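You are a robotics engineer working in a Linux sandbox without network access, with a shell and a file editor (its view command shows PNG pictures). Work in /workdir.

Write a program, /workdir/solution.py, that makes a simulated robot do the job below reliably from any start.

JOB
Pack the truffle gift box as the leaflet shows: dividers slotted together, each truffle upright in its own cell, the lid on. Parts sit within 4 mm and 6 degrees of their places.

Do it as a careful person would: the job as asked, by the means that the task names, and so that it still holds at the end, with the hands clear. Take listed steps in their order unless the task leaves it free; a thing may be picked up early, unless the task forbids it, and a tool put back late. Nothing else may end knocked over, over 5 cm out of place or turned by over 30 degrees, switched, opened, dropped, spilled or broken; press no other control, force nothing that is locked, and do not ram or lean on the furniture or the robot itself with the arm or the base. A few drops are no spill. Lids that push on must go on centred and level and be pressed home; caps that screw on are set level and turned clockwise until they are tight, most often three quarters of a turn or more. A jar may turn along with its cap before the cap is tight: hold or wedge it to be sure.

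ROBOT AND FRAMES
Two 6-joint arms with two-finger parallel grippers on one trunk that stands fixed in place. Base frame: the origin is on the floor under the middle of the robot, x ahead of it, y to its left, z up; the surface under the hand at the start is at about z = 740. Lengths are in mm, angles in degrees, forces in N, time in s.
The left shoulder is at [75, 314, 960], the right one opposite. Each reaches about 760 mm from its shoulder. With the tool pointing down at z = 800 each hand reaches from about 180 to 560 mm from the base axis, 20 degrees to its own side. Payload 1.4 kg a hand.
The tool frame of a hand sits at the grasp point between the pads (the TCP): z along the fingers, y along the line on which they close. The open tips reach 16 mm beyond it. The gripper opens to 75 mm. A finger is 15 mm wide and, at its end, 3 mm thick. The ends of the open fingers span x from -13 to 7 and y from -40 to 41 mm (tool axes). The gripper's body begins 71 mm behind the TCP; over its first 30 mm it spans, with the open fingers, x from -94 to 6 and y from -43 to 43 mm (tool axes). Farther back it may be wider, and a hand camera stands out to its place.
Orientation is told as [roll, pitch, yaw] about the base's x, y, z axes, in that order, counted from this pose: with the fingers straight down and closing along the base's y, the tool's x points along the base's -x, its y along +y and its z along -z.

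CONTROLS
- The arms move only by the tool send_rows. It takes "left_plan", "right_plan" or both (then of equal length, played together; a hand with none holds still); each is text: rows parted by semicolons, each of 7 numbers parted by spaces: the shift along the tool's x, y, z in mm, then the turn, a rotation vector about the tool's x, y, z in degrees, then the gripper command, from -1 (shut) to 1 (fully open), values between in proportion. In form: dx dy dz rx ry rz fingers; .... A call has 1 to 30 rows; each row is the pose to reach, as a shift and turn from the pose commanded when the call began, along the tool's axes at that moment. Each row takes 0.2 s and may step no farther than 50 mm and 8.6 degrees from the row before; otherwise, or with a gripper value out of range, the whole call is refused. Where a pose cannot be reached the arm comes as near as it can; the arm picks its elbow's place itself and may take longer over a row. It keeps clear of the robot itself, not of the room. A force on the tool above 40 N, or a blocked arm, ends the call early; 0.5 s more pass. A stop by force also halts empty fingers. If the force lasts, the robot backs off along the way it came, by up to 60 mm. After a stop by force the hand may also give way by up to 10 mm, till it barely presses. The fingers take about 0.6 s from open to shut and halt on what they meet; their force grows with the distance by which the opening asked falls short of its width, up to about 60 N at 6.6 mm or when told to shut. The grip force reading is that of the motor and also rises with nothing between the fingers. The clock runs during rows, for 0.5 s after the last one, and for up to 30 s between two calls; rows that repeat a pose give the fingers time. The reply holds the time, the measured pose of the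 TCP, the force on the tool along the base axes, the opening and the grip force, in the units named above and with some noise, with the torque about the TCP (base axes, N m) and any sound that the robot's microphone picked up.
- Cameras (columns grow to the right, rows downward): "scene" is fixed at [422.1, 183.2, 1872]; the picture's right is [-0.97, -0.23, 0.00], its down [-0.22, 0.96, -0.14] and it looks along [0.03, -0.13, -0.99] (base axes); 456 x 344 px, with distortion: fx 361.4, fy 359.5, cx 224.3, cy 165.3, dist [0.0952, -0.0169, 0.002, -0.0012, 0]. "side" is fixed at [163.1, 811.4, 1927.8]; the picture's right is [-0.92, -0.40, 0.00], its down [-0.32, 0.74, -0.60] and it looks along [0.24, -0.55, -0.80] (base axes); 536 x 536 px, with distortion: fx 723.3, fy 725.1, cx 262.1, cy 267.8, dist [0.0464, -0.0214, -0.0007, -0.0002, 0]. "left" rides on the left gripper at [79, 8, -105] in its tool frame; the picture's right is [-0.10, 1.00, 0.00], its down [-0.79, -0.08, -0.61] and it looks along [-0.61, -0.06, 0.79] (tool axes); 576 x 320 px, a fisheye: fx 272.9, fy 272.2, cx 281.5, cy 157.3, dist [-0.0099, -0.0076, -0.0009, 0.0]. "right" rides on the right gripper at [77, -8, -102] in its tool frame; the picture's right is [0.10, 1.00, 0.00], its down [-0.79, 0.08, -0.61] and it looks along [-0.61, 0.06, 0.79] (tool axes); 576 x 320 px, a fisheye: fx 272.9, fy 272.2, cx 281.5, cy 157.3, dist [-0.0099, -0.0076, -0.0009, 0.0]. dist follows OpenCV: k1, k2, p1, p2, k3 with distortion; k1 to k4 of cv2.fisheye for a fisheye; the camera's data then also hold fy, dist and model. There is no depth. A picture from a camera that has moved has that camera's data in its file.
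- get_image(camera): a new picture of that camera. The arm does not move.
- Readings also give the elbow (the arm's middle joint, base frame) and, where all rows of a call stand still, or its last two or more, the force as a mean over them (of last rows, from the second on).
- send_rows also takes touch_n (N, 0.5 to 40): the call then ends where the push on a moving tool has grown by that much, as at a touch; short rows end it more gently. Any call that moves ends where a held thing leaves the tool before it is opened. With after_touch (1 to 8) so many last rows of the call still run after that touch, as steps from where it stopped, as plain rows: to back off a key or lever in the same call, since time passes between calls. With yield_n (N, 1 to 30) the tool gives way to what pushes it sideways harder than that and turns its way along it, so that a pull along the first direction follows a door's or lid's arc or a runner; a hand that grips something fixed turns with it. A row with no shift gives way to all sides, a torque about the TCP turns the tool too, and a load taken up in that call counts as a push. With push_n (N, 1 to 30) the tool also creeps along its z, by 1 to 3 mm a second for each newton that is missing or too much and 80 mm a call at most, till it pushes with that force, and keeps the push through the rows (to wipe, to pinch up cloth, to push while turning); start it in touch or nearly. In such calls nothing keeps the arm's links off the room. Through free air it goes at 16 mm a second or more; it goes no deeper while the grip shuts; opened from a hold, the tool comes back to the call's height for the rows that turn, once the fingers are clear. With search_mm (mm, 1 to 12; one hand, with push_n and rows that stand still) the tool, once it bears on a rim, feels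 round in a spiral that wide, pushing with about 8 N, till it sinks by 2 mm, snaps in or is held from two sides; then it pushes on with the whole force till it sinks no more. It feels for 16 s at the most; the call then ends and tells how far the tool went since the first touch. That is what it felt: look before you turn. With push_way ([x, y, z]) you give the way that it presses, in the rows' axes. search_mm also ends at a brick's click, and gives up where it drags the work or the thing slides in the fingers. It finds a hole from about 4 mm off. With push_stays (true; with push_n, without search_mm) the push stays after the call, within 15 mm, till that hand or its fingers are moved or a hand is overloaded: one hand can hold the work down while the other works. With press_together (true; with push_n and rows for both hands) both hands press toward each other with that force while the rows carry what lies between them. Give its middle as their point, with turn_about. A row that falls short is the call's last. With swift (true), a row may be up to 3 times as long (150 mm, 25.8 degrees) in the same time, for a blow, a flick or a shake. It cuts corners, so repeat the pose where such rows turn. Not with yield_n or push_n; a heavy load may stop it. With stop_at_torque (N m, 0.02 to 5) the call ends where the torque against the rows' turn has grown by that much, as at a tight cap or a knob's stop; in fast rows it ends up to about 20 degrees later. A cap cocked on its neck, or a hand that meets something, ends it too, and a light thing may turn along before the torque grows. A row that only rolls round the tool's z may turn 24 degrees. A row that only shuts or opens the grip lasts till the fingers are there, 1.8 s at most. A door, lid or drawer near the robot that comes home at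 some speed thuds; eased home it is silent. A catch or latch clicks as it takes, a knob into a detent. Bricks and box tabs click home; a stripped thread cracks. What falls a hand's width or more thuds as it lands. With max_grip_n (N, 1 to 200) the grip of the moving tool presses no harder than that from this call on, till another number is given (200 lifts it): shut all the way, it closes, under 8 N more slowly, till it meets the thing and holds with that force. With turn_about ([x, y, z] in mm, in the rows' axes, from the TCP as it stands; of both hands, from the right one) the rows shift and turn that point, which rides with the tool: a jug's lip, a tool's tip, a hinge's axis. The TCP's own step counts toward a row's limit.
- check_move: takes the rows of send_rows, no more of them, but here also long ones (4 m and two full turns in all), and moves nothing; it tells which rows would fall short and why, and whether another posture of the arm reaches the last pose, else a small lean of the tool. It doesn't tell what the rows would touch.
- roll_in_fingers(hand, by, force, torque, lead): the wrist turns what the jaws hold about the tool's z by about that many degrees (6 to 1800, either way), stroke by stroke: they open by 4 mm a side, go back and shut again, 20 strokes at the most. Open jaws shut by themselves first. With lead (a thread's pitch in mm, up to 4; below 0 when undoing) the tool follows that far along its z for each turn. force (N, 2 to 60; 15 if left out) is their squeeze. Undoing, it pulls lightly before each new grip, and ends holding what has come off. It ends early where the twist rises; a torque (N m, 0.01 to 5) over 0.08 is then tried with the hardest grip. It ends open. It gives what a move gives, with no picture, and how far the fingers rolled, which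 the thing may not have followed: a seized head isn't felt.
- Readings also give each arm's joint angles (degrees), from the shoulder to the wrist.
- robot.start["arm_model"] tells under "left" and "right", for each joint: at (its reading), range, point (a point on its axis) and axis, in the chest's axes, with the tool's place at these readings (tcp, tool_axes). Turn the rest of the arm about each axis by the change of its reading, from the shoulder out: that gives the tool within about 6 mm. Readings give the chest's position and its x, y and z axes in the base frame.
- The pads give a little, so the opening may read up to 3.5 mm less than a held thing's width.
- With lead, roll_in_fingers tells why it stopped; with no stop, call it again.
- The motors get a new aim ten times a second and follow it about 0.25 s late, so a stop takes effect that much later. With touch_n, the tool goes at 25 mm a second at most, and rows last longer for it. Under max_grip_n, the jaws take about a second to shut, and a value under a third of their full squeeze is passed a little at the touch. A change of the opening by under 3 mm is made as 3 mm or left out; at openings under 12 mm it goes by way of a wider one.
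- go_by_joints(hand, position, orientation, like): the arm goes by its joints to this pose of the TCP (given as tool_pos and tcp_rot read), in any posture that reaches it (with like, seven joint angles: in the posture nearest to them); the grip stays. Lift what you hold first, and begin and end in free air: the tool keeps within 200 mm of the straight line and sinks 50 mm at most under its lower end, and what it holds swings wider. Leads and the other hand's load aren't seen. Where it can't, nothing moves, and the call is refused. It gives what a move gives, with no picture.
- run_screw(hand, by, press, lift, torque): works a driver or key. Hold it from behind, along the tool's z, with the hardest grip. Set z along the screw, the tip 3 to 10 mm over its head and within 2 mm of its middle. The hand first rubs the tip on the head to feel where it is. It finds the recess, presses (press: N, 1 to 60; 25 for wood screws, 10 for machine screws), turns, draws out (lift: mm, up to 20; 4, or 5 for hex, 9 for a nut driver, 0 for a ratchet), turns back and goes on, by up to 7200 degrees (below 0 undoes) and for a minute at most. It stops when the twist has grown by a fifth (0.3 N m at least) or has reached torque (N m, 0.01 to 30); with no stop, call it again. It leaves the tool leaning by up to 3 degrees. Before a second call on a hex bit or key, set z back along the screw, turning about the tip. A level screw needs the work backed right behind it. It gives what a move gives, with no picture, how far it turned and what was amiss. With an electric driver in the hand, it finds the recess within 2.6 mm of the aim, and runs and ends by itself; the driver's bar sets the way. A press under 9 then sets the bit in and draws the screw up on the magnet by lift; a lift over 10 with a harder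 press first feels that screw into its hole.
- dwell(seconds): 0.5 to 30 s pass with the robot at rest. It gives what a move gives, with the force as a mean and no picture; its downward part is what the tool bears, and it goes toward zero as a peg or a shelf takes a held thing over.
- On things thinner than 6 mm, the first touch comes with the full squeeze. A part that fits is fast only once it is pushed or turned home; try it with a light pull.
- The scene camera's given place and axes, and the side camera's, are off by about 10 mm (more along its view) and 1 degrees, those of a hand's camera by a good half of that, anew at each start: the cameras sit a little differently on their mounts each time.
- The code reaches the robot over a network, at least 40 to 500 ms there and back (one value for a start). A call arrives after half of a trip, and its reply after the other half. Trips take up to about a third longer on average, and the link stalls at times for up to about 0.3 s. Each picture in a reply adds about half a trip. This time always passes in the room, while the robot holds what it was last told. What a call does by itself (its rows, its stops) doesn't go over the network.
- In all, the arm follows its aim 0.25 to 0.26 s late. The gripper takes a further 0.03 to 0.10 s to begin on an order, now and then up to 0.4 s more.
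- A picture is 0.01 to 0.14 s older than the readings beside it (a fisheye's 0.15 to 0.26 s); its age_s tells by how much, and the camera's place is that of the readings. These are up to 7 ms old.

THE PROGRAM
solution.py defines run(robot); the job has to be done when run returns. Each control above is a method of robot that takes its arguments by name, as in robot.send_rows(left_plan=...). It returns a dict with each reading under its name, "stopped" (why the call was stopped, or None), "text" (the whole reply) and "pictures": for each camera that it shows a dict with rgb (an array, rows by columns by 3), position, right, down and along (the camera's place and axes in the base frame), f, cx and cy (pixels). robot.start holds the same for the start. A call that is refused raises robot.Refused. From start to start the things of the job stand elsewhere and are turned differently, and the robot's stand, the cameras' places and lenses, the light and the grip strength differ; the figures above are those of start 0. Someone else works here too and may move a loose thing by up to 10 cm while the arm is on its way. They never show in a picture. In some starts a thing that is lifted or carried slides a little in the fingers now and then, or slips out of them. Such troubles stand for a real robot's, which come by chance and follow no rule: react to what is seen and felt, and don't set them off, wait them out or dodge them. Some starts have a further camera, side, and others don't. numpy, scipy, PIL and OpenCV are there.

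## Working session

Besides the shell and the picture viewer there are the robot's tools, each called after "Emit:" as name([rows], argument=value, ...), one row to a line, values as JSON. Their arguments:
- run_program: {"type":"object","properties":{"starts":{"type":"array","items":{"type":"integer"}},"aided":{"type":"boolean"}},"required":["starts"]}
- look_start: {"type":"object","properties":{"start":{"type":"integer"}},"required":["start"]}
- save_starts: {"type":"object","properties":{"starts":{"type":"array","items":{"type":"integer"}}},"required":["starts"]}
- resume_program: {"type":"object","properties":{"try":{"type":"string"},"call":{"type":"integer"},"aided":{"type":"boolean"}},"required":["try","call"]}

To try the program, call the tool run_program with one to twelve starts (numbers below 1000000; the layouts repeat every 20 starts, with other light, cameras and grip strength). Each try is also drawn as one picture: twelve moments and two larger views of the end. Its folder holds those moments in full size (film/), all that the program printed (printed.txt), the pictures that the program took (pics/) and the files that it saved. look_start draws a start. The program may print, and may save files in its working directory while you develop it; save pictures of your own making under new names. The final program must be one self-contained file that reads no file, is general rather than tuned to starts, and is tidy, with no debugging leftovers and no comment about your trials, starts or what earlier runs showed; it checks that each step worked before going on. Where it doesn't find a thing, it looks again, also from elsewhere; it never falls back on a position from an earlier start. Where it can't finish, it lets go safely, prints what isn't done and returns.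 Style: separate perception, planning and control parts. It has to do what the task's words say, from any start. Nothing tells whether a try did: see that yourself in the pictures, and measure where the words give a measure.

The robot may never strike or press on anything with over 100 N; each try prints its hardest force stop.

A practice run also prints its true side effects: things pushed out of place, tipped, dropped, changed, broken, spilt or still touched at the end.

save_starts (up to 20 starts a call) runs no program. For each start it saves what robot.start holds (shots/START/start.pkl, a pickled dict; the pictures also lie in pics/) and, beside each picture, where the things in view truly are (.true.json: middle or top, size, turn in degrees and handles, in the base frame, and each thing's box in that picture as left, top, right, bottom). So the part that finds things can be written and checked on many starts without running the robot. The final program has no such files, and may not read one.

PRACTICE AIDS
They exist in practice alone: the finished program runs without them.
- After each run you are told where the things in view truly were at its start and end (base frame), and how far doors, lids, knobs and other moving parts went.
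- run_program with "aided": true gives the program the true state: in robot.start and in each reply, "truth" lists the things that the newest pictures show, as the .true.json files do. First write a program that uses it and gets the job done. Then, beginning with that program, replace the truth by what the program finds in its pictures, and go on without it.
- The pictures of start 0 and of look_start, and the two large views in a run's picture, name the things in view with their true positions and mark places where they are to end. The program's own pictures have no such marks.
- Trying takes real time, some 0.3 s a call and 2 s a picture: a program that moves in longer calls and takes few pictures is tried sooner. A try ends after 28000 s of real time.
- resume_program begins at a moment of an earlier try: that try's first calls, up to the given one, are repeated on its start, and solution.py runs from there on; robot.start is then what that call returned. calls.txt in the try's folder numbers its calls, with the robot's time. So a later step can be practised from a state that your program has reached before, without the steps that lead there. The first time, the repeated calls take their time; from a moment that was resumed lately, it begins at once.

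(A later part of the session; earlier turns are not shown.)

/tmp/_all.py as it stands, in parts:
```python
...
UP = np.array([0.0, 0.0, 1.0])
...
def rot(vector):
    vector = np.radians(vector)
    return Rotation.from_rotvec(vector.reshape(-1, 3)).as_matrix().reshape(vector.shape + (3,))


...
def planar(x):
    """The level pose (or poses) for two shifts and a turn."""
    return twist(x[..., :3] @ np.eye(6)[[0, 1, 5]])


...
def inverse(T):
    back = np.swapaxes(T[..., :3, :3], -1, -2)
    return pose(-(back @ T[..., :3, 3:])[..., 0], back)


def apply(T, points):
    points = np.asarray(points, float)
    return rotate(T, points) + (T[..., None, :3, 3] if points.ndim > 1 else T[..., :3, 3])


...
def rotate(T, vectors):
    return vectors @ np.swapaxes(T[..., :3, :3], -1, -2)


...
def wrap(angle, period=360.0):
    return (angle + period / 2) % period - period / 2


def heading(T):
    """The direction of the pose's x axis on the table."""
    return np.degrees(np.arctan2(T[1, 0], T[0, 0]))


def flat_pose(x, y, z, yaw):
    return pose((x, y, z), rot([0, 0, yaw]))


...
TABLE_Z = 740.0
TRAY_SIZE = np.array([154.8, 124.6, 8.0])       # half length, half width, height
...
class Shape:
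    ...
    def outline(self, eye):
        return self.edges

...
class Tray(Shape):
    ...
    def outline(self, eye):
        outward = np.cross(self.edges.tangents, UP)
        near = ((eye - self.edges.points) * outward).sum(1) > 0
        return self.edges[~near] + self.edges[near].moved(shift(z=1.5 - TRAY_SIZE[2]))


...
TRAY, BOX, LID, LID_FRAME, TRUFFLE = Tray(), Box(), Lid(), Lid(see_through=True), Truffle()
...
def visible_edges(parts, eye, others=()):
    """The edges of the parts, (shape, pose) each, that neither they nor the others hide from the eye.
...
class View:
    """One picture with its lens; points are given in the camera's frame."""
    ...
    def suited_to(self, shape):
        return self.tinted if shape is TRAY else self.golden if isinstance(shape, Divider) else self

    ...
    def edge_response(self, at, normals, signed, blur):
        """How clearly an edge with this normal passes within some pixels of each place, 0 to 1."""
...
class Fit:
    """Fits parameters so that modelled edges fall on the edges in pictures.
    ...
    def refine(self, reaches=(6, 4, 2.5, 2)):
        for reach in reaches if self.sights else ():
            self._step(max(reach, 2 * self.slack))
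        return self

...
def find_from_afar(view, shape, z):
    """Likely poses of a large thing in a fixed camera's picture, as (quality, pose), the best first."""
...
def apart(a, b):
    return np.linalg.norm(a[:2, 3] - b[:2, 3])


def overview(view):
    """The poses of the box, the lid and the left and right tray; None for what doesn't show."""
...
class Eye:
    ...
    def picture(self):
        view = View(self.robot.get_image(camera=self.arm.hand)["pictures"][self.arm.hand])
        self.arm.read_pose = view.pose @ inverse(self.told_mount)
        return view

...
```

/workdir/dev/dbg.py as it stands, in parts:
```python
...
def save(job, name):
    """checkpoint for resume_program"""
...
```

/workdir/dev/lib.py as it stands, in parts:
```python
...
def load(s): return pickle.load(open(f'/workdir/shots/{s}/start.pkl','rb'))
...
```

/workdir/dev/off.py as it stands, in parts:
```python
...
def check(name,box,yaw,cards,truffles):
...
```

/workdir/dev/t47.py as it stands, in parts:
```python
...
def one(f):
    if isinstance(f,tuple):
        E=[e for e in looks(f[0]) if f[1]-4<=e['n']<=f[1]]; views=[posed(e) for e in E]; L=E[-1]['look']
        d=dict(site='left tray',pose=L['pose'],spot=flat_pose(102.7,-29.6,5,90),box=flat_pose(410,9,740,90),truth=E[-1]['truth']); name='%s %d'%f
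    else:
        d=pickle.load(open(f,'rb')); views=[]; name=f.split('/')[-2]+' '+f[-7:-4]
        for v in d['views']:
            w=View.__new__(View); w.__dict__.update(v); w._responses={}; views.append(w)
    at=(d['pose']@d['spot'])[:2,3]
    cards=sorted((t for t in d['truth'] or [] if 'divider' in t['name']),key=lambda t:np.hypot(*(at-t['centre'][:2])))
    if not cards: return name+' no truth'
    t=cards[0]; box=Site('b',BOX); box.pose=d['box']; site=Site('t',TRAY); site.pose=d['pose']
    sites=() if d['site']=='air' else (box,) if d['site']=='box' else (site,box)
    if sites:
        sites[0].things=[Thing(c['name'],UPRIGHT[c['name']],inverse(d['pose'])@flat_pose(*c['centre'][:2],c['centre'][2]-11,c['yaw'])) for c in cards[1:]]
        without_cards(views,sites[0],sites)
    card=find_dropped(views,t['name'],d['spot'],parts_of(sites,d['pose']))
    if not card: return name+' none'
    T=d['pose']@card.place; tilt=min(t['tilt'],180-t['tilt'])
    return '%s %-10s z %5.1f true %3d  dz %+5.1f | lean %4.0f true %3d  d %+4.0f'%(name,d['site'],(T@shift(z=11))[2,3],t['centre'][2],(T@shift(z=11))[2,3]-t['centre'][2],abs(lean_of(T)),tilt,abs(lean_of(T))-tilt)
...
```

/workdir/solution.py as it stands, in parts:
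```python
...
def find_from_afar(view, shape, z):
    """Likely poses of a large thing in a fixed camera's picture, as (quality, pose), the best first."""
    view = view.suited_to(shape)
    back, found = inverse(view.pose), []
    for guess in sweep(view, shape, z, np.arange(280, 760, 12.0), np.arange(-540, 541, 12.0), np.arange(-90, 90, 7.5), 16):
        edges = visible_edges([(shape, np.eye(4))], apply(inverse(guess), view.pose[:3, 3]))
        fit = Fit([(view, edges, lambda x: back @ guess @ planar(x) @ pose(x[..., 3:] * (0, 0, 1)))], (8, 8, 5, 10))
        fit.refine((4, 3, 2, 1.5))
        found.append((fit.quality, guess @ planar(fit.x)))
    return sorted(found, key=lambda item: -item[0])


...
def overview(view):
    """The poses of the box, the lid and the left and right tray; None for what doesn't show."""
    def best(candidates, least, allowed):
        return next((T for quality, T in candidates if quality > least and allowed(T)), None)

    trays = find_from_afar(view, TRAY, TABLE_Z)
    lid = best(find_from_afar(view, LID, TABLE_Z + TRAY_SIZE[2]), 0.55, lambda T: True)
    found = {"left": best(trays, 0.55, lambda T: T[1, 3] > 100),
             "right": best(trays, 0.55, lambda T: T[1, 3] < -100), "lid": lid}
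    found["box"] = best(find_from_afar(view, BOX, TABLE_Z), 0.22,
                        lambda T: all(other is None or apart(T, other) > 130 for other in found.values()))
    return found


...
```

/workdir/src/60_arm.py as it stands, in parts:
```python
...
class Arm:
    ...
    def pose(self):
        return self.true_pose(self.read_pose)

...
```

```bash
cd /workdir && cat dev/off.py dev/ends.py; python dev/ends.py 101
```

```text
import numpy as np,sys
def check(name,box,yaw,cards,truffles):
    box=np.array(box,float); C=np.array(cards,float); P=np.array(truffles,float)-box
    a=np.radians(yaw); R=np.array([[np.cos(a),-np.sin(a)],[np.sin(a),np.cos(a)]])
    q=P@R; e=np.hypot(q[:,0]-(np.floor(q[:,0]/42)+.5)*42,q[:,1]-np.round(q[:,1]/42)*42)
    c=(C[:,:2]-box)@R
    ec=[np.hypot(u,abs(v)-21) for u,v in c[:2]]+[np.hypot(u-np.round(u/42)*42,v) for u,v in c[2:]]
    ang=np.abs((C[:,2]-yaw+45)%90-45)
    print(name,'truffles max %.1f'%e.max(),e.round(1),'cards max %.1f mm %.0f deg'%(max(ec),ang.max()))
import sys,glob
from PIL import Image, ImageDraw
rs=sorted(sum((glob.glob(f'/workdir/runs/{a}*') for a in sys.argv[1:]),[]))
W=Image.new('RGB',(380*5,290*((len(rs)+4)//5)))
for k,r in enumerate(rs):
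    f=sorted(glob.glob(r+'/pics/*_left.png'),key=lambda p:int(p.split('/')[-1].split('_')[0]))[-1]
    i=Image.open(f).rotate(180).crop((60,30,440,320)); ImageDraw.Draw(i).text((4,4),r.split('start')[-1],fill='yellow',font_size=18); W.paste(i,(380*(k%5),290*(k//5)))
W.save('/tmp/a.png')
```

View /tmp/a.png

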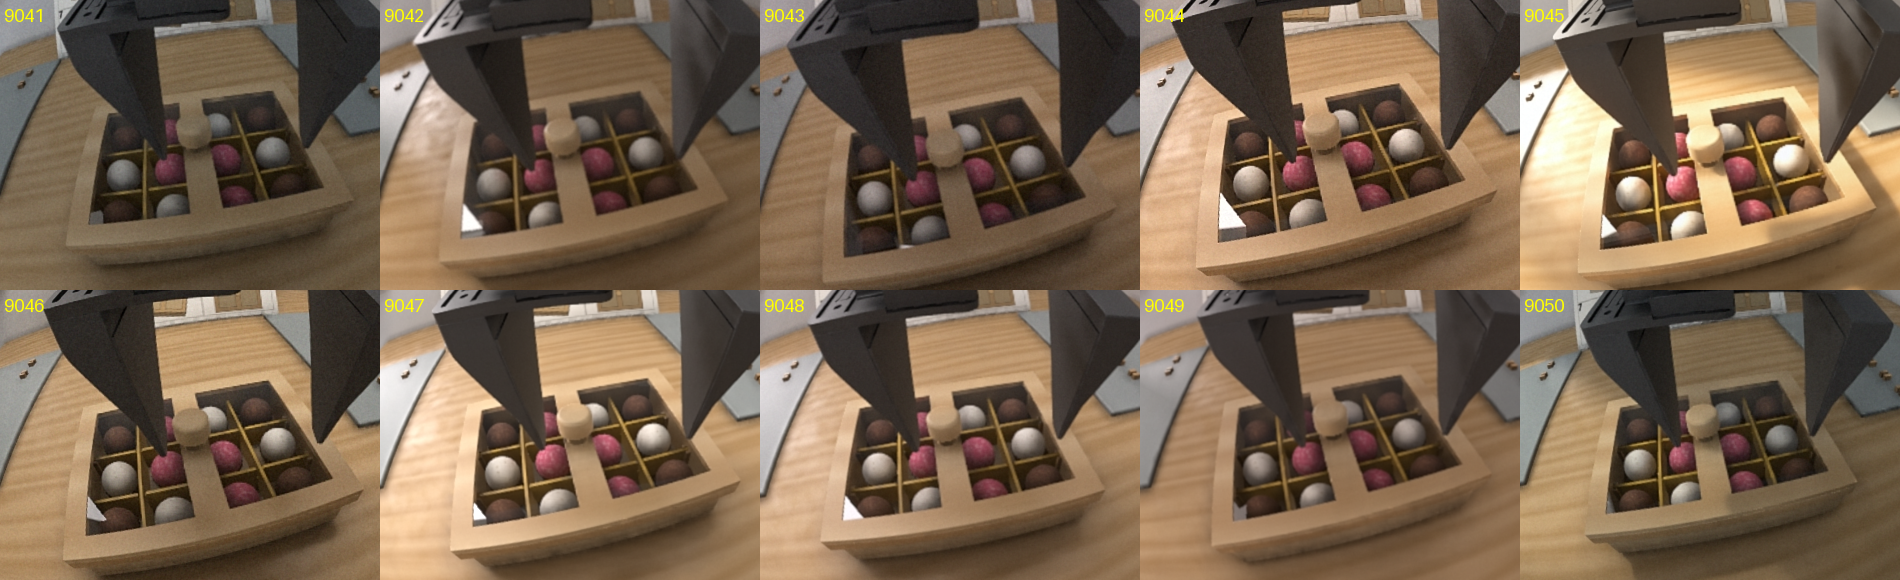

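```bash
cd /workdir && cat > /tmp/t.py <<'E'
exec(open('dev/off.py').read())
def P(s): return [tuple(map(float,p.split(','))) for p in s.split()]
check(9041,(414,5),-92,P('393,6,-92 435,5,-93 414,5,177 416,48,178 412,-37,179'),P('371,-56 377,70 454,-60 459,67 455,-17 374,28 412,-57 417,68 458,25 371,-14'))
check(9042,(412,15),-89,P('433,15,-89 391,15,-89 412,15,-180 412,-28,-180 412,58,-179'),P('371,79 372,-48 454,77 454,-47 371,36 454,-5 411,78 414,-49 370,-5 454,36'))
check(9043,(406,17),-88,P('385,17,-88 428,19,-88 406,18,-178 406,60,-177 408,-24,-177'),P('451,-44 447,82 369,-46 364,80 449,-2 365,38 409,-45 405,79 447,41 364,-4'))
check(9044,(418,22),-85,P('439,24,-85 397,21,-85 418,22,-176 421,-20,-175 414,64,-175'),P('373,81 382,-44 454,89 464,-38 375,40 461,5 414,84 424,-41 378,-1 458,46'))
check(9045,(405,13),-90,P('426,13,-90 383,13,-90 405,13,180 404,-30,179 405,55,-179'),P('364,76 363,-50 447,76 447,-49 364,33 446,-8 405,75 406,-52 363,-8 446,35'))
check(9046,(410,11),-88,P('389,11,-87 431,13,-88 410,12,-176 408,54,-177 412,-31,-176'),P('371,-53 366,72 455,-48 449,76 453,-7 367,32 413,-54 407,73 369,-12 410,-9'))
check(9047,(407,16),-87,P('428,17,-87 386,15,-87 407,16,-178 409,-26,-176 405,58,-177'),P('363,76 369,-49 445,81 452,-46 364,36 449,-3 404,78 410,-47 365,-6 448,39'))
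check(9048,(405,23),-92,P('427,22,-92 385,24,-92 406,23,177 404,-19,177 408,66,179'),P('367,89 362,-38 450,84 443,-40 365,46 445,0 408,85 402,-40 362,5 449,44'))
check(9049,(417,30),-87,P('438,32,-87 396,29,-87 417,31,-177 419,-12,-176 414,73,-176'),P('372,91 379,-35 454,97 462,-30 374,48 459,12 414,93 421,-34 377,8 458,55'))
check(9050,(407,15),-91,P('386,16,-91 429,15,-91 407,15,178 408,58,179 406,-27,179'),P('447,-48 451,78 366,-46 368,80 450,-7 366,38 405,-47 410,77 450,36 365,-4'))
E
python /tmp/t.py; ls runs/101_start9042/pics/*.png | head -50 | xargs -n1 basename | tr '\n' ' '; python - <<'E'
from PIL import Image
import glob
P=sorted(glob.glob('/workdir/runs/101_start9042/pics/*.png'))
P=[p for p in P if 15<int(p.split('/')[-1].split('_')[0])<75 and len(p.split('/')[-1].split('_')[0])==3]
S=[p for p in P if 'scene' in p or 'side' in p][:3]; Ls=[p for p in P if 'left' in p][2:11]
im=Image.new('RGB',(576*3,344+320*3))
for k,p in enumerate(S): im.paste(Image.open(p),(576*k,0))
for k,p in enumerate(Ls): im.paste(Image.open(p).rotate(180),(576*(k%3),344+320*(k//3)))
im.save('/tmp/a.png'); print([p[-13:] for p in S+Ls])
E
```

```text
9041 truffles max 2.8 [1.3 2.8 0.6 1.  0.5 1.4 1.  0.8 1.4 0.6] cards max 1.2 mm 1 deg
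9042 truffles max 2.7 [2.7 1.2 2.  1.1 1.5 0.4 0.1 1.4 1.8 0.8] cards max 1.2 mm 1 deg
9043 truffles max 3.1 [1.  1.4 3.1 2.6 0.6 2.3 1.3 1.5 1.6 1.6] cards max 1.8 mm 1 deg
9044 truffles max 2.3 [2.3 0.5 0.7 1.6 1.  0.7 1.7 0.6 1.6 0.6] cards max 0.8 mm 1 deg
9045 truffles max 2.2 [1.  0.  0.  1.  1.4 1.  1.  2.2 0.  1.4] cards max 1.4 mm 1 deg
9046 truffles max 2.6 [0.9 0.5 2.6 1.  1.5 1.5 2.2 1.3 0.6 1.2] cards max 1.3 mm 2 deg
9047 truffles max 1.6 [1.4 0.7 0.7 1.3 1.2 1.1 1.  0.3 1.6 0.2] cards max 0.2 mm 1 deg
9048 truffles max 2.4 [2.4 1.3 1.  2.3 1.4 1.4 1.3 0.8 1.5 2. ] cards max 1.8 mm 1 deg
9049 truffles max 2.5 [0.4 0.7 2.5 0.8 0.8 1.3 0.3 1.3 1.4 1.8] cards max 1.3 mm 1 deg
9050 truffles max 2.4 [1.2 1.2 2.4 2.3 1.4 1.4 1.3 2.1 1.  1.3] cards max 1.1 mm 1 deg
000_left.png 000_right.png 000_scene.png 000_side.png 004_right.png 007_right.png 009_right.png 014_left.png 016_left.png 019_left.png 020_scene.png 021_side.png 024_left.png 026_left.png 029_left.png 032_scene.png 033_side.png 037_left.png 039_left.png 042_left.png 045_scene.png 046_side.png 049_left.png 051_left.png 054_left.png 057_scene.png 058_side.png 061_left.png 063_left.png 066_left.png 068_scene.png 069_side.png 072_left.png 074_left.png 076_left.png 085_left.png 087_left.png 090_left.png 092_left.png 096_right.png 097_right.png 099_right.png 101_right.png 105_left.png 107_left.png 110_left.png 113_left.png 115_left.png 121_left.png 123_left.png ['020_scene.png', '/021_side.png', '032_scene.png', '/024_left.png', '/026_left.png', '/029_left.png', '/037_left.png', '/039_left.png', '/042_left.png', '/049_left.png', '/051_left.png', '/054_left.png']
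```

View /tmp/a.png

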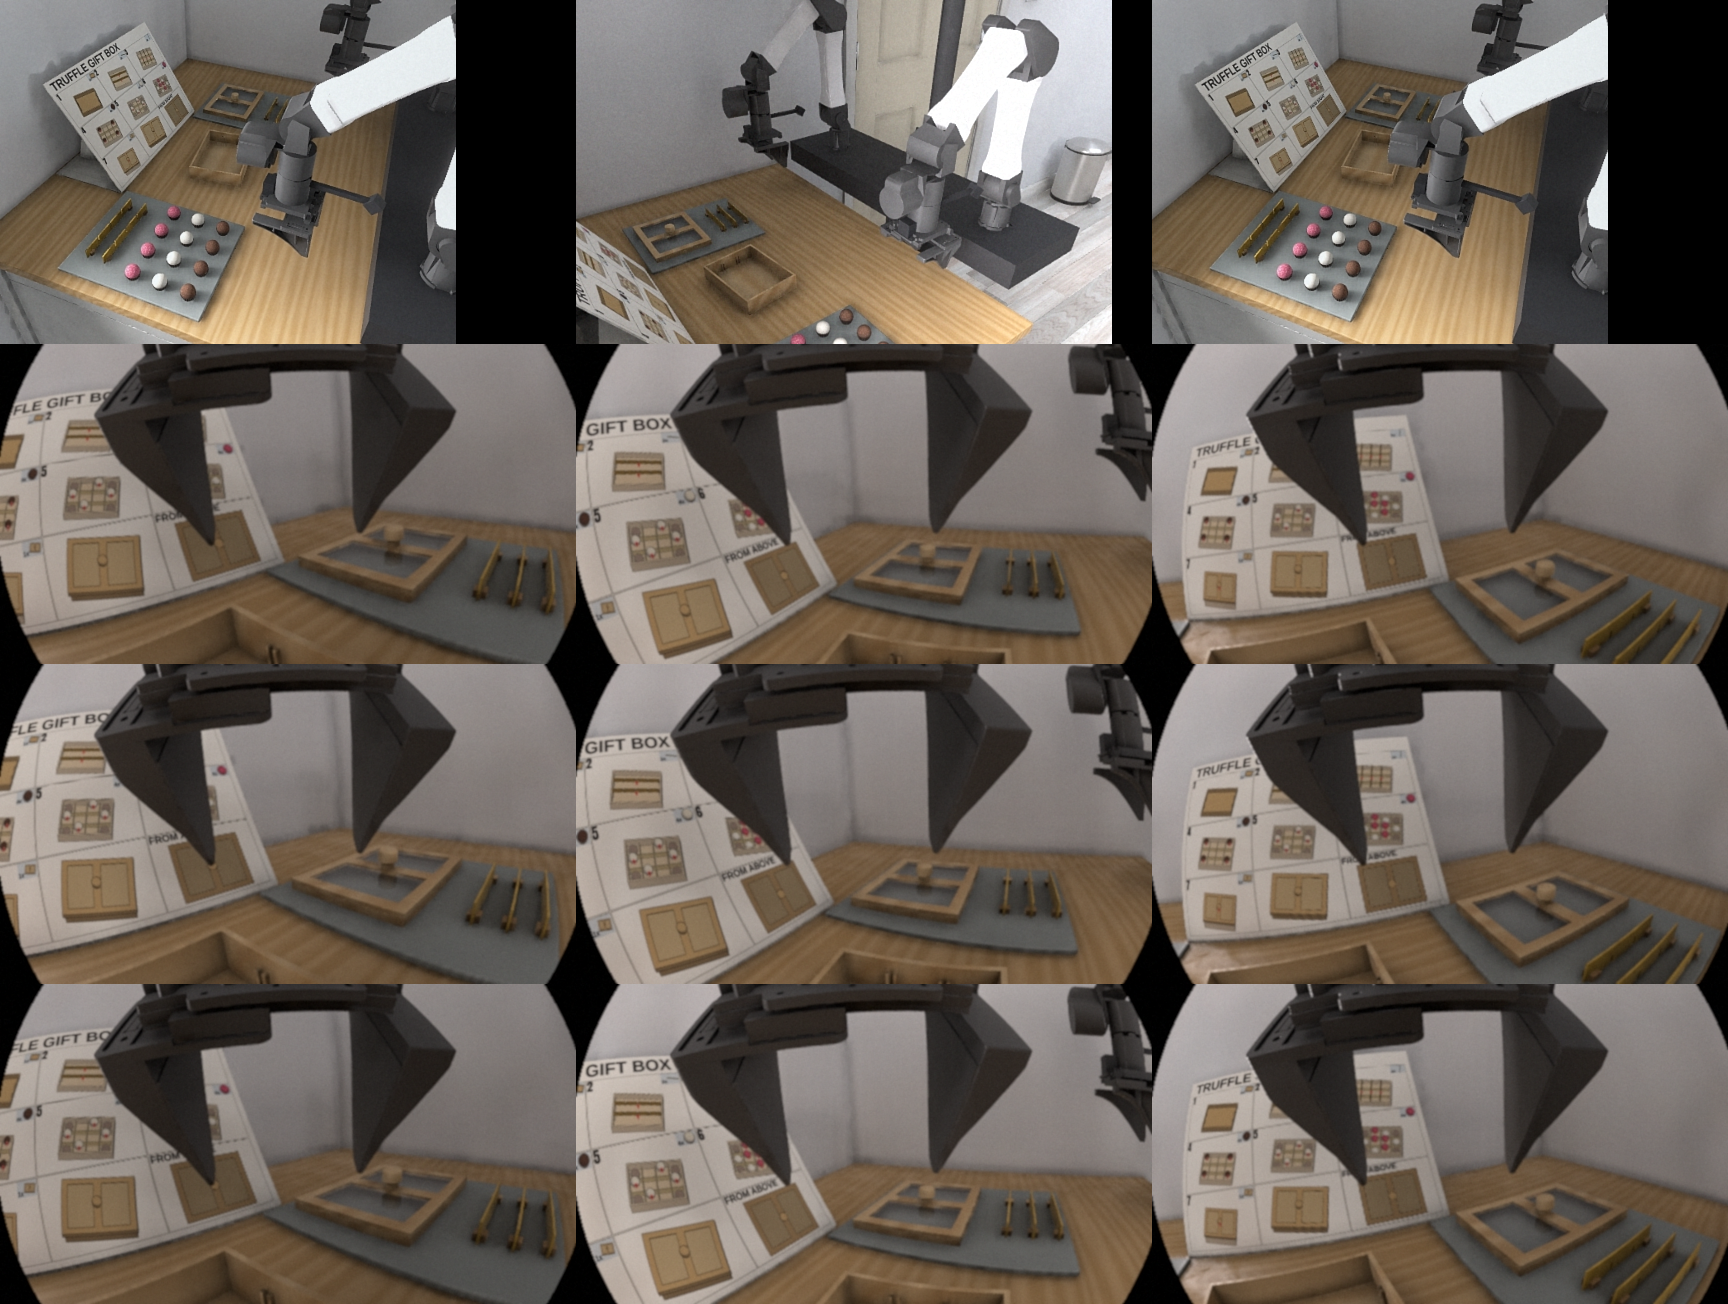

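Emit:
save_starts(starts=[9041,9042,9043,9046])

```text
shots/9041: start.pkl, pics/000_scene.true.json, pics/000_right.true.json, pics/000_left.true.json, pics/000_side.true.json
shots/9042: start.pkl, pics/000_scene.true.json, pics/000_right.true.json, pics/000_left.true.json, pics/000_side.true.json
shots/9043: start.pkl, pics/000_scene.true.json, pics/000_right.true.json, pics/000_left.true.json, pics/000_side.true.json
shots/9046: start.pkl, pics/000_scene.true.json, pics/000_right.true.json, pics/000_left.true.json, pics/000_side.true.json
```

```bash
cd /workdir && cat > /tmp/t.py <<'E'
exec(open('/workdir/dev/lib.py').read())
def pic(path):
    d = json.load(open(path[:-3] + 'json')); d['rgb'] = cv2.imread(path)[..., ::-1].copy(); return d
d='/workdir/runs/101_start9042/pics/'
for n in '000_scene 000_side 020_scene 021_side 032_scene 068_scene'.split():
    v=View(pic(d+n+'.png')); print(n,v.pose[:3,3])
    for name,shape,z in (('box',BOX,TABLE_Z),('tray',TRAY,TABLE_Z),('lid',LID,TABLE_Z+8)):
        print('  ',name,[(round(q,2),*T[:2,3].round().astype(int).tolist(),round(heading(T))) for q,T in find_from_afar(v,shape,z)[:5]])
    print('  ->',{k:None if T is None else T[:2,3].round() for k,T in overview(v).items()})
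E
python /tmp/t.py | sed 's/np.float64//g'; cat src/35_fit.py | sed -n 1,108p
```

```text
000_scene [ 248.1  834.7 1429.6]
   box [((0.38), 661, -301, -91), ((0.34), 645, -308, -90), ((0.31), 652, -245, -2), ((0.31), 650, -339, -92), ((0.3), 646, -270, -91)]
   tray [((0.65), 597, 332, -1), ((0.46), 625, -305, -3), ((0.46), 591, -294, -3), ((0.45), 630, -344, -90), ((0.45), 595, 358, 0)]
   lid [((0.72), 647, -288, -91), ((0.47), 650, -258, -91), ((0.47), 650, -317, -90), ((0.41), 652, -216, -91), ((0.41), 652, -233, -92)]
  -> {'left': array([597., 332.]), 'right': None, 'lid': array([ 647., -288.]), 'box': array([ 506., -268.])}
000_side [ 884.8  788.3 1389.8]
   box [((0.49), 563, 24, -83), ((0.31), 656, -207, -90), ((0.3), 520, -229, -90), ((0.28), 663, -175, 0), ((0.27), 664, -186, -90)]
   tray [((0.83), 583, 354, 0), ((0.66), 579, -278, -1), ((0.63), 580, -274, -1), ((0.54), 531, 355, 0), ((0.5), 489, 355, 0)]
   lid [((0.73), 641, -271, -90), ((0.46), 641, -291, -90), ((0.45), 665, -265, -91), ((0.44), 659, -257, 0), ((0.44), 641, -227, -90)]
  -> {'left': array([583., 354.]), 'right': array([ 579., -278.]), 'lid': array([ 641., -271.]), 'box': array([563.,  24.])}
020_scene [ 248.1  834.7 1429.6]
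   box [((0.39), 663, -303, -90), ((0.35), 646, -309, -90), ((0.33), 647, -272, -91), ((0.33), 650, -211, 0), ((0.33), 646, -226, -91)]
   tray [((0.66), 597, 332, -1), ((0.46), 631, -346, -90), ((0.45), 595, 359, 0), ((0.45), 633, -303, -90), ((0.45), 632, -297, -90)]
   lid [((0.73), 647, -288, -91), ((0.47), 649, -316, -90), ((0.46), 649, -258, -90), ((0.43), 678, -305, -2), ((0.41), 651, -215, -91)]
  -> {'left': array([597., 332.]), 'right': None, 'lid': array([ 647., -288.]), 'box': array([ 649., -125.])}
021_side [ 884.8  788.3 1389.8]
   box [((0.49), 563, 24, -83), ((0.32), 656, -208, -90), ((0.31), 520, -227, -90), ((0.29), 662, -176, 0), ((0.27), 516, -179, -92)]
   tray [((0.83), 583, 354, 0), ((0.66), 580, -278, -1), ((0.62), 580, -274, -1), ((0.57), 531, 355, 0), ((0.51), 489, 355, 0)]
   lid [((0.73), 641, -271, -90), ((0.47), 641, -291, -90), ((0.46), 622, -242, 0), ((0.46), 666, -264, -90), ((0.43), 642, -200, -91)]
  -> {'left': array([583., 354.]), 'right': array([ 580., -278.]), 'lid': array([ 641., -271.]), 'box': array([563.,  24.])}
032_scene [ 248.1  834.7 1429.6]
   box [((0.38), 661, -301, -90), ((0.34), 645, -307, -90), ((0.33), 650, -211, -2), ((0.31), 652, -130, 0), ((0.3), 647, -273, -91)]
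   tray [((0.66), 597, 332, -1), ((0.46), 634, -303, -90), ((0.46), 632, -297, -90), ((0.45), 631, -346, -90), ((0.44), 595, 358, 0)]
   lid [((0.73), 647, -288, -91), ((0.47), 650, -316, -90), ((0.45), 650, -261, -91), ((0.39), 650, -388, -91), ((0.37), 637, -287, -1)]
  -> {'left': array([597., 332.]), 'right': None, 'lid': array([ 647., -288.]), 'box': array([ 652., -130.])}
068_scene [ 248.1  834.7 1429.6]
   box [((0.38), 662, -303, -90), ((0.34), 645, -308, -90), ((0.31), 646, -228, -90), ((0.3), 646, -271, -90), ((0.3), 652, -326, -1)]
   tray [((0.66), 597, 332, -1), ((0.46), 631, -346, -90), ((0.44), 632, -296, -90), ((0.44), 634, -302, -90), ((0.44), 595, 358, 0)]
   lid [((0.73), 647, -288, -91), ((0.46), 650, -317, -91), ((0.44), 650, -260, -91), ((0.41), 653, -218, -91), ((0.41), 652, -233, -91)]
  -> {'left': array([597., 332.]), 'right': None, 'lid': array([ 647., -288.]), 'box': None}


class Fit:
    """Fits parameters so that modelled edges fall on the edges in pictures.

    A sight is (view, edges, placer): placer(x) gives the edges' pose in the
    view's camera frame. spread holds the prior standard deviations of x round zero;
    slack is how many pixels the model itself may be off.
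    """

    def __init__(self, sights, spread, x=None, slack=1.0):
        self.sights = [sight for sight in sights if len(sight[1])]
        self.spread, self.slack = np.asarray(spread, float), slack
        self.x = np.zeros(len(self.spread)) if x is None else x
        self.shown = self.matched = [np.zeros(0, bool) for _ in self.sights]

    def _outlines(self, x, stride=1):
        outlines = []
        for view, edges, placer in self.sights:
            T = placer(x)
            outlines.append(view.outline(apply(T, edges.points[::stride]), rotate(T, edges.tangents[::stride])))
        return outlines

    def _jacobian(self, at, normals):
        nudged = self.x + 0.01 * np.eye(len(self.x))
        pixels = np.concatenate([view.pixels(apply(placer(nudged), edges.points))
                                 for view, edges, placer in self.sights], 1)
        return ((pixels - at) * normals).sum(2).T / 0.01

    def _scores(self, xs, blur, stride):
        if len(xs) > 1500:
            return np.concatenate([self._scores(half, blur, stride) for half in np.array_split(xs, 2)])
        responses = [view.edge_response(at, normals, edges.signed[::stride], blur)
                     for (view, edges, _), (at, normals) in zip(self.sights, self._outlines(xs, stride))]
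        return np.concatenate(responses, -1).mean(-1) - 0.002 * ((xs / self.spread) ** 2).sum(-1)

    def search(self, draws=2000, blurs=(12, 8, 4, 2), finalists=6):
        """Finds the parameters from afar: random draws that narrow in, then a fit of the best."""
        if not self.sights:
            return self
        random = np.random.default_rng(0)
        stride = max(1, sum(len(edges) for _, edges, _ in self.sights) // 130)
        xs = random.normal(size=(draws, len(self.x))) * self.spread * 1.2
        xs[0] = self.x
        at, normals = (np.vstack(part) for part in zip(*self._outlines(self.x)))
        jacobian = self._jacobian(at, normals)
        stiffness = jacobian.T @ jacobian / len(at)
        for blur in blurs:
            best = self._distinct(xs, self._scores(xs, blur, stride), stiffness, blur / 3, 40)
            steps = np.linalg.inv(stiffness * 9 / blur ** 2 + np.diag(6 / self.spread ** 2))
            xs = np.repeat(best, 30, 0)
            xs = np.vstack([best, xs + random.normal(size=xs.shape) @ np.linalg.cholesky(steps).T])
        results = []
        for x in [self.x, *self._distinct(xs, self._scores(xs, blurs[-1], stride), stiffness, 2.5, finalists)]:
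            self.x = x
            self.refine((5, 3, 2))
            results.append((self.weights.sum() - 0.5 * ((self.x / self.spread) ** 2).sum(), self.x))
        self.x = max(results, key=lambda result: result[0])[1]
        return self.refine((2, 2))

    @staticmethod
    def _distinct(xs, scores, stiffness, gap, count):
        """The best of xs that lie at least gap pixels from each other."""
        xs, chosen = xs[np.argsort(-scores)], []
        while len(xs) and len(chosen) < count:
            chosen.append(xs[0])
            away = xs - xs[0]
            xs = xs[((away @ stiffness) * away).sum(1) > gap ** 2]
        return np.array(chosen)

    def refine(self, reaches=(6, 4, 2.5, 2)):
        for reach in reaches if self.sights else ():
            self._step(max(reach, 2 * self.slack))
        return self

    def _step(self, reach):
        outlines = self._outlines(self.x)
        self.shown = [view.telling(at) for (view, _, _), (at, _) in zip(self.sights, outlines)]
        found = [view.edges_near(at, normals, edges.signed, reach)
                 for (view, edges, _), (at, normals) in zip(self.sights, outlines)]
        at, normals = (np.vstack(part) for part in zip(*outlines))
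        offsets, strengths = (np.vstack(part) for part in zip(*found))
        clear = strengths ** 2 / (strengths ** 2 + 0.04 ** 2) * (np.concatenate(self.shown)[:, None] > 0)
        jacobian = self._jacobian(at, normals)
        prior = np.diag(self.spread ** -2.0)
        step = np.zeros(len(self.x))
        rows = np.arange(len(at))
        for width in np.geomspace(0.6 * reach, max(0.25 * reach, 0.8 * self.slack), 5):
            misses = offsets - (jacobian @ step)[:, None]
            weights = clear / (1 + (misses / width) ** 2) ** 2
            chosen = weights.argmax(1)
            weight = weights[rows, chosen] / max(width, 1.0) ** 2
            information = jacobian.T @ (jacobian * weight[:, None]) + prior
            step = np.linalg.solve(information, jacobian.T @ (weight * offsets[rows, chosen]) - prior @ self.x)
        self.x = self.x + step
        self.weights = weights[rows, chosen]
        good = (np.abs(offsets[rows, chosen] - jacobian @ step) < self.slack) & (clear[rows, chosen] > 0.2)
        self.matched = np.split(good, np.cumsum([len(s) for s in self.shown])[:-1])

    @property
    def support(self):
        """The share of the visible model edges that the pictures confirm."""
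        return sum(m.sum() for m in self.matched) / max(10, sum(s.sum() for s in self.shown))

    @property
    def quality(self):
        """How clear and close the matched edges are, over all modelled ones, 0 to 1."""
        return self.weights.mean() if self.sights else 0.0
```

```bash
cd /workdir && nproc && cat > dev/t50.py <<'E'
"""overview on the first parked-arm pictures of all runs"""
exec(open('/workdir/dev/lib.py').read())
import os, time
from multiprocessing import Pool
cv2.setNumThreads(1)
def pic(path):
    d = json.load(open(path[:-3] + 'json')); d['rgb'] = cv2.imread(path)[..., ::-1].copy(); return d
def true_box(n):
    for f in glob.glob(f'/workdir/shots/{n % 20}/pics/*.true.json'):
        J = json.load(open(f)); J = J if isinstance(J, list) else next(v for v in J.values() if isinstance(v, list))
        for t in J:
            if t['name'] == 'gift box': return flat_pose(*t['centre'][:2], TABLE_Z, t['yaw'])
cases = {}
for r in sorted(glob.glob('/workdir/runs/*_start*')):
    n = int(r.split('start')[1]); P = sorted(glob.glob(r + '/pics/0[12][0-9]_s*.png'))
    if int(r.split('/')[-1][:3]) > 20 and P and 'scene' in P[0] and 15 < int(os.path.basename(P[0])[:3]) < 26: cases[n] = [P[0]] + glob.glob(r + '/pics/000_side.png')
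def one(item):
    n, P = item; out = []
    for p in P:
        t = time.time(); out.append((n, p.split('_')[-1][:-4], candidates(View(pic(p))), time.time() - t))
    return out
def candidates(view):
    if 'OLD' in sys.argv:
        f = overview(view); return {k: [(1, T)] if T is not None else [] for k, T in f.items()}
    return overview(view)
if __name__ == '__main__':
    R = sum(Pool(os.cpu_count()).map(one, sorted(cases.items())), [])
    pickle.dump([(n, c, f, true_box(n)) for n, c, f, t in R], open('/tmp/ov.pkl', 'wb'))
    from collections import Counter
    C = Counter()
    for n, cam, f, t in R:
        truth_ = dict(box=true_box(n), left=flat_pose(583, 350, 0, 0), right=flat_pose(583, -275, 0, 0), lid=flat_pose(643, -275, 0, 90))
        for k, T in truth_.items():
            good = [apart(G, T) < 50 and abs(wrap(heading(G) - heading(T), 180)) < 14 for q, G in f[k]]
            res = 'none' if not good else 'ok' if good[0] else 'later' if any(good) else 'wrong'; C[cam, k, res] += 1
            if res != 'ok' and cam == 'scene' or res in ('wrong', 'later'): print(n, cam, k, res, 'has side' if len(cases[n]) > 1 else '', [(round(float(q), 2), *G[:2, 3].round().astype(int).tolist()) for q, G in f[k][:3]], T[:2, 3])
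    print(len(cases), sorted(C.items()), np.mean([r[3] for r in R]))
E
time OMP_NUM_THREADS=1 python dev/t50.py OLD | cut -c1-900
```

```text
2
4206 side box wrong has side [(1.0, 452, -352)] [566. -10.]
5006 side box wrong has side [(1.0, 476, -272)] [566. -10.]
6010 side box wrong has side [(1.0, 679, -85)] [564.  57.]
6026 side box wrong has side [(1.0, 472, -208)] [566. -10.]
7012 side box wrong has side [(1.0, 656, 128)] [570.  30.]
9007 side box wrong has side [(1.0, 456, -486)] [568. -18.]
9042 scene box wrong has side [(1.0, 649, -125)] [565.  20.]
9042 scene right none has side [] [ 583. -275.]
81652 side box wrong has side [(1.0, 377, -387)] [570.  30.]
124 [(('scene', 'box', 'ok'), 123), (('scene', 'box', 'wrong'), 1), (('scene', 'left', 'ok'), 124), (('scene', 'lid', 'ok'), 124), (('scene', 'right', 'none'), 1), (('scene', 'right', 'ok'), 123), (('side', 'box', 'none'), 2), (('side', 'box', 'ok'), 115), (('side', 'box', 'wrong'), 7), (('side', 'left', 'none'), 7), (('side', 'left', 'ok'), 117), (('side', 'lid', 'none'), 2), (('side', 'lid', 'ok'), 122), (('side', 'right', 'none'), 9), (('side', 'right', 'ok'), 115)] 3.5269682051674014
real	7m29.154s
user	12m39.880s
sys	1m43.225s
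```

```bash
cd /workdir && cp /tmp/ov.pkl /tmp/ov_old.pkl && cat > src/40_find.py <<'E'


def apart(a, b):
    return np.linalg.norm(a[:2, 3] - b[:2, 3])


def sweep(view, shape, places, count):
    """The level poses at these places where the shape's outline agrees best with the picture."""
    back, yaws, scores = inverse(view.pose), np.arange(-90, 90, 7.5), []
    for yaw in yaws:
        edges = visible_edges([(shape, np.eye(4))], apply(inverse(flat_pose(*places.mean(0), yaw)), view.pose[:3, 3]))
        edges = edges[::max(1, len(edges) // 70)]
        T = back @ pose(places, rot([0, 0, yaw]))
        at, normals = view.outline(apply(T, edges.points), rotate(T, edges.tangents))
        scores.append(view.edge_response(at, normals, edges.signed, 4).mean(-1))
    scores, found = np.array(scores), []
    for _ in range(count):
        i, k = np.unravel_index(scores.argmax(), scores.shape)
        found.append(flat_pose(*places[k], yaws[i]))
        near = np.linalg.norm(places - places[k], axis=1) < 25
        scores[np.ix_(np.abs(wrap(yaws - yaws[i], 180)) < 20, near)] = -1
    return found


def find_from_afar(view, shape, places, count):
    """Likely poses of a large thing in a fixed camera's picture, as (quality, pose), the best first."""
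    view = view.suited_to(shape)
    back, found = inverse(view.pose), []
    for guess in sweep(view, shape, places, count):
        edges = visible_edges([(shape, np.eye(4))], apply(inverse(guess), view.pose[:3, 3]))
        fit = Fit([(view, edges, lambda x: back @ guess @ planar(x) @ pose(x[..., 3:] * (0, 0, 1)))], (8, 8, 5, 10))
        fit.refine((4, 3, 2, 1.5))
        found.append((fit.quality, guess @ planar(fit.x)))
    return sorted(found, key=lambda item: -item[0])


def overview(view):
    """Such lists for the left and the right tray, the lid and the box."""
    table = np.stack(np.meshgrid(np.arange(280, 760, 12.0), np.arange(-540, 541, 12.0), [TABLE_Z]), -1).reshape(-1, 3)
    found = {"left tray": find_from_afar(view, TRAY, table[table[:, 1] > 110], 10),
             "right tray": find_from_afar(view, TRAY, table[table[:, 1] < -110], 10),
             "lid": find_from_afar(view, LID, table + TRAY_SIZE[2] * UP, 16)}
    for quality, T in (candidates[0] for candidates in found.values()):
        if quality > SURE:
            table = table[np.linalg.norm(table[:, :2] - T[:2, 3], axis=1) > 150]
    return {**found, "box": find_from_afar(view, BOX, table, 16)}
E
grep -n "^UP\b\|^SURE\|TOLERANCE =" src/*.py; sed -i '1a\\nSURE = 0.55   # the quality from which on a tray or the lid is surely what a fixed camera shows' src/40_find.py; head -8 src/40_find.py; sed -i "s/left=flat_pose(583, 350, 0, 0), right=flat_pose(583, -275, 0, 0), lid=flat_pose(643, -275, 0, 90))/lid=flat_pose(643, -275, 0, 90), **{'left tray': flat_pose(583, 350, 0, 0), 'right tray': flat_pose(583, -275, 0, 0)})/" dev/t50.py; time OMP_NUM_THREADS=1 python dev/t50.py | cut -c1-700
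```

```text
src/10_geom.py:17:UP = np.array([0.0, 0.0, 1.0])
src/55_plan.py:8:TOLERANCE = 2.6                               # a truffle that is seen farther off is centred anew


SURE = 0.55   # the quality from which on a tray or the lid is surely what a fixed camera shows

def apart(a, b):
    return np.linalg.norm(a[:2, 3] - b[:2, 3])


4206 side box wrong has side [(0.27, 452, -352), (0.23, 446, -300), (0.23, 428, -373)] [566. -10.]
5006 side box wrong has side [(0.24, 476, -268), (0.23, 590, -152), (0.22, 648, -321)] [566. -10.]
5006 side lid wrong has side [(0.29, 612, -189), (0.25, 646, -38), (0.24, 568, 9)] [ 643. -275.]
6003 side left tray later has side [(0.43, 609, 381), (0.43, 582, 348), (0.41, 610, 322)] [583. 350.]
6010 side box later has side [(0.25, 555, -431), (0.25, 588, -431), (0.25, 514, -433)] [564.  57.]
6026 side box wrong has side [(0.33, 461, -213), (0.31, 486, -215), (0.28, 606, -92)] [566. -10.]
6026 side lid wrong has side [(0.33, 478, 419), (0.31, 562, -257), (0.31, 477, -163)] [ 643. -275.]
7003 side box wrong has side [(0.29, 521, -433), (0.26, 454, -395), (0.25, 432, 413)] [548.  41.]
7012 side box wrong has side [(0.27, 540, -449), (0.26, 559, -452), (0.25, 609, -451)] [570.  30.]
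9042 scene right tray later has side [(0.46, 632, -349), (0.45, 633, -301), (0.43, 635, -306)] [ 583. -275.]
81652 side box wrong has side [(0.23, 409, -405), (0.23, 392, -392), (0.23, 389, -372)] [570.  30.]
124 [(('scene', 'box', 'ok'), 124), (('scene', 'left tray', 'ok'), 124), (('scene', 'lid', 'ok'), 124), (('scene', 'right tray', 'later'), 1), (('scene', 'right tray', 'ok'), 123), (('side', 'box', 'later'), 1), (('side', 'box', 'ok'), 117), (('side', 'box', 'wrong'), 6), (('side', 'left tray', 'later'), 1), (('side', 'left tray', 'ok'), 123), (('side', 'lid', 'ok'), 122), (('side', 'lid', 'wrong'), 2), (('side', 'right tray', 'ok'), 124)] 2.8268706577439464
real	6m3.179s
user	10m56.446s
sys	0m36.365s
```

```bash
cd /workdir && cat > /tmp/t.py <<'E'
exec(open('/workdir/dev/lib.py').read())
R=pickle.load(open('/tmp/ov.pkl','rb'))
from collections import defaultdict
G=defaultdict(list);B=defaultdict(list);M=defaultdict(lambda:defaultdict(list));ERR=defaultdict(list)
for n,cam,f,box in R:
    tr={'box':box,'lid':flat_pose(643,-275,0,90),'left tray':flat_pose(583,350,0,0),'right tray':flat_pose(583,-275,0,0)}
    for k,T in tr.items():
        good=lambda P:apart(P,T)<50 and abs(wrap(heading(P)-heading(T),180))<14
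        g=[q for q,P in f[k] if good(P)];b=[q for q,P in f[k] if apart(P,T)>100]
        G[cam,k].append(max(g,default=0));B[cam,k].append(max(b,default=0)); M[n][k]+=[(q,good(P),cam,apart(P,T)) for q,P in f[k]]
        if k=='box' and good(f[k][0][1]): ERR[cam].append(apart(f[k][0][1],T))
for k in G: print(k,'true',np.percentile(G[k],(0,2,10,50)),'false',np.percentile(B[k],(50,90,98,100)))
print('merged wrong',[(n,k,max(v)) for n in M for k,v in M[n].items() if not max(v)[1]])
print({c:np.percentile(e,(50,90,100)) for c,e in ERR.items()})
print([(round(q,2),P[:2,3].round(),round(heading(P))) for n,cam,f,b in R if n==9042 and cam=='scene' for q,P in f['right tray']])
print([(round(q,2),P[:2,3].round(),round(heading(P))) for n,cam,f,b in R if n==9042 and cam=='scene' for q,P in f['box'][:4]])
E
python /tmp/t.py | sed 's/np.float64//g; s/array//g'; grep -n "TRAY_SIZE =\|BOX_SIZE =\|LID_SIZE =" src/*.py; grep -n -A3 "^ROUND_TRAY\|^SURVEY_SHIFTS" src/*.py
```

```text
('scene', 'box') true [0.4  0.45 0.51 0.61] false [0.27 0.3  0.33 0.33]
('scene', 'lid') true [0.72 0.75 0.78 0.82] false [0.43 0.48 0.51 0.54]
('scene', 'left tray') true [0.63 0.65 0.73 0.81] false [0.4  0.48 0.56 0.58]
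('scene', 'right tray') true [0.39 0.64 0.71 0.85] false [0.46 0.49 0.51 0.52]
('side', 'box') true [0.   0.   0.44 0.66] false [0.27 0.31 0.33 0.37]
('side', 'lid') true [0.   0.61 0.72 0.8 ] false [0.37 0.42 0.45 0.47]
('side', 'left tray') true [0.43 0.6  0.64 0.79] false [0.24 0.37 0.42 0.55]
('side', 'right tray') true [0.4  0.47 0.59 0.75] false [0.4  0.47 0.5  0.53]
merged wrong []
{'scene': ([14.93, 29.71, 42.21]), 'side': ([ 9.44, 16.25, 26.07])}
[((0.46), ([ 632., -349.]), -90), ((0.45), ([ 633., -301.]), -90), ((0.43), ([ 635., -306.]), -90), ((0.4), ([ 633., -413.]), -90), ((0.39), ([ 630., -286.]), -90), ((0.39), ([ 605., -326.]), 0), ((0.39), ([ 600., -314.]), 0), ((0.37), ([ 662., -314.]), -2), ((0.35), ([ 697., -319.]), -1), ((0.29), ([ 623., -319.]), -1)]
[((0.4), ([575.,  -1.]), -83), ((0.33), ([ 520., -455.]), -2), ((0.33), ([ 503., -435.]), -2), ((0.31), ([ 649., -125.]), -1)]
src/25_shapes.py:8:TRAY_SIZE = np.array([154.8, 124.6, 8.0])       # half length, half width, height
src/25_shapes.py:9:BOX_SIZE = np.array([88.5, 67.5, 39.0])
src/25_shapes.py:13:LID_SIZE = np.array([93.4, 72.7, 13.5])
src/55_plan.py:31:ROUND_TRAY = np.array([(-90, 50, 130, -45), (-125, 0, 130, 0), (-90, -50, 130, 45)])
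src/55_plan.py:32:SURVEY_SHIFTS = [(0, 0, 0, 0), (40, 25, 0, 0), (40, -25, 0, 0), (0, 35, 25, -10), (0, -35, 25, 10), (65, 0, 15, 0)]
src/55_plan.py-33-
src/55_plan.py-34-# The leaflet: the parts in their order, as (kind, place in the box's frame).
src/55_plan.py-35-PATTERN = {"carob": [(1.5, 1), (-1.5, 1), (1.5, -1), (-1.5, -1)],
```

```bash
cd /workdir && cmp solution.py old/final_101.py && echo same && wc -l solution.py src/*.py && diff -rq src old/src_101; ls runs 2>/dev/null | tail -3; ls
```

```text
same
  2737 solution.py
     8 src/05_head.py
   114 src/10_geom.py
    38 src/20_kin.py
   304 src/25_shapes.py
   171 src/30_view.py
   108 src/35_fit.py
    48 src/40_find.py
   210 src/45_eye.py
   335 src/50_survey.py
   284 src/55_plan.py
   232 src/60_arm.py
   631 src/70_skills.py
   292 src/80_job.py
  5512 total
Files src/40_find.py and old/src_101/40_find.py differ
101_start9048
101_start9049
101_start9050
dev
notes.txt
old
pics
runs
shots
solution.py
src
start0
```

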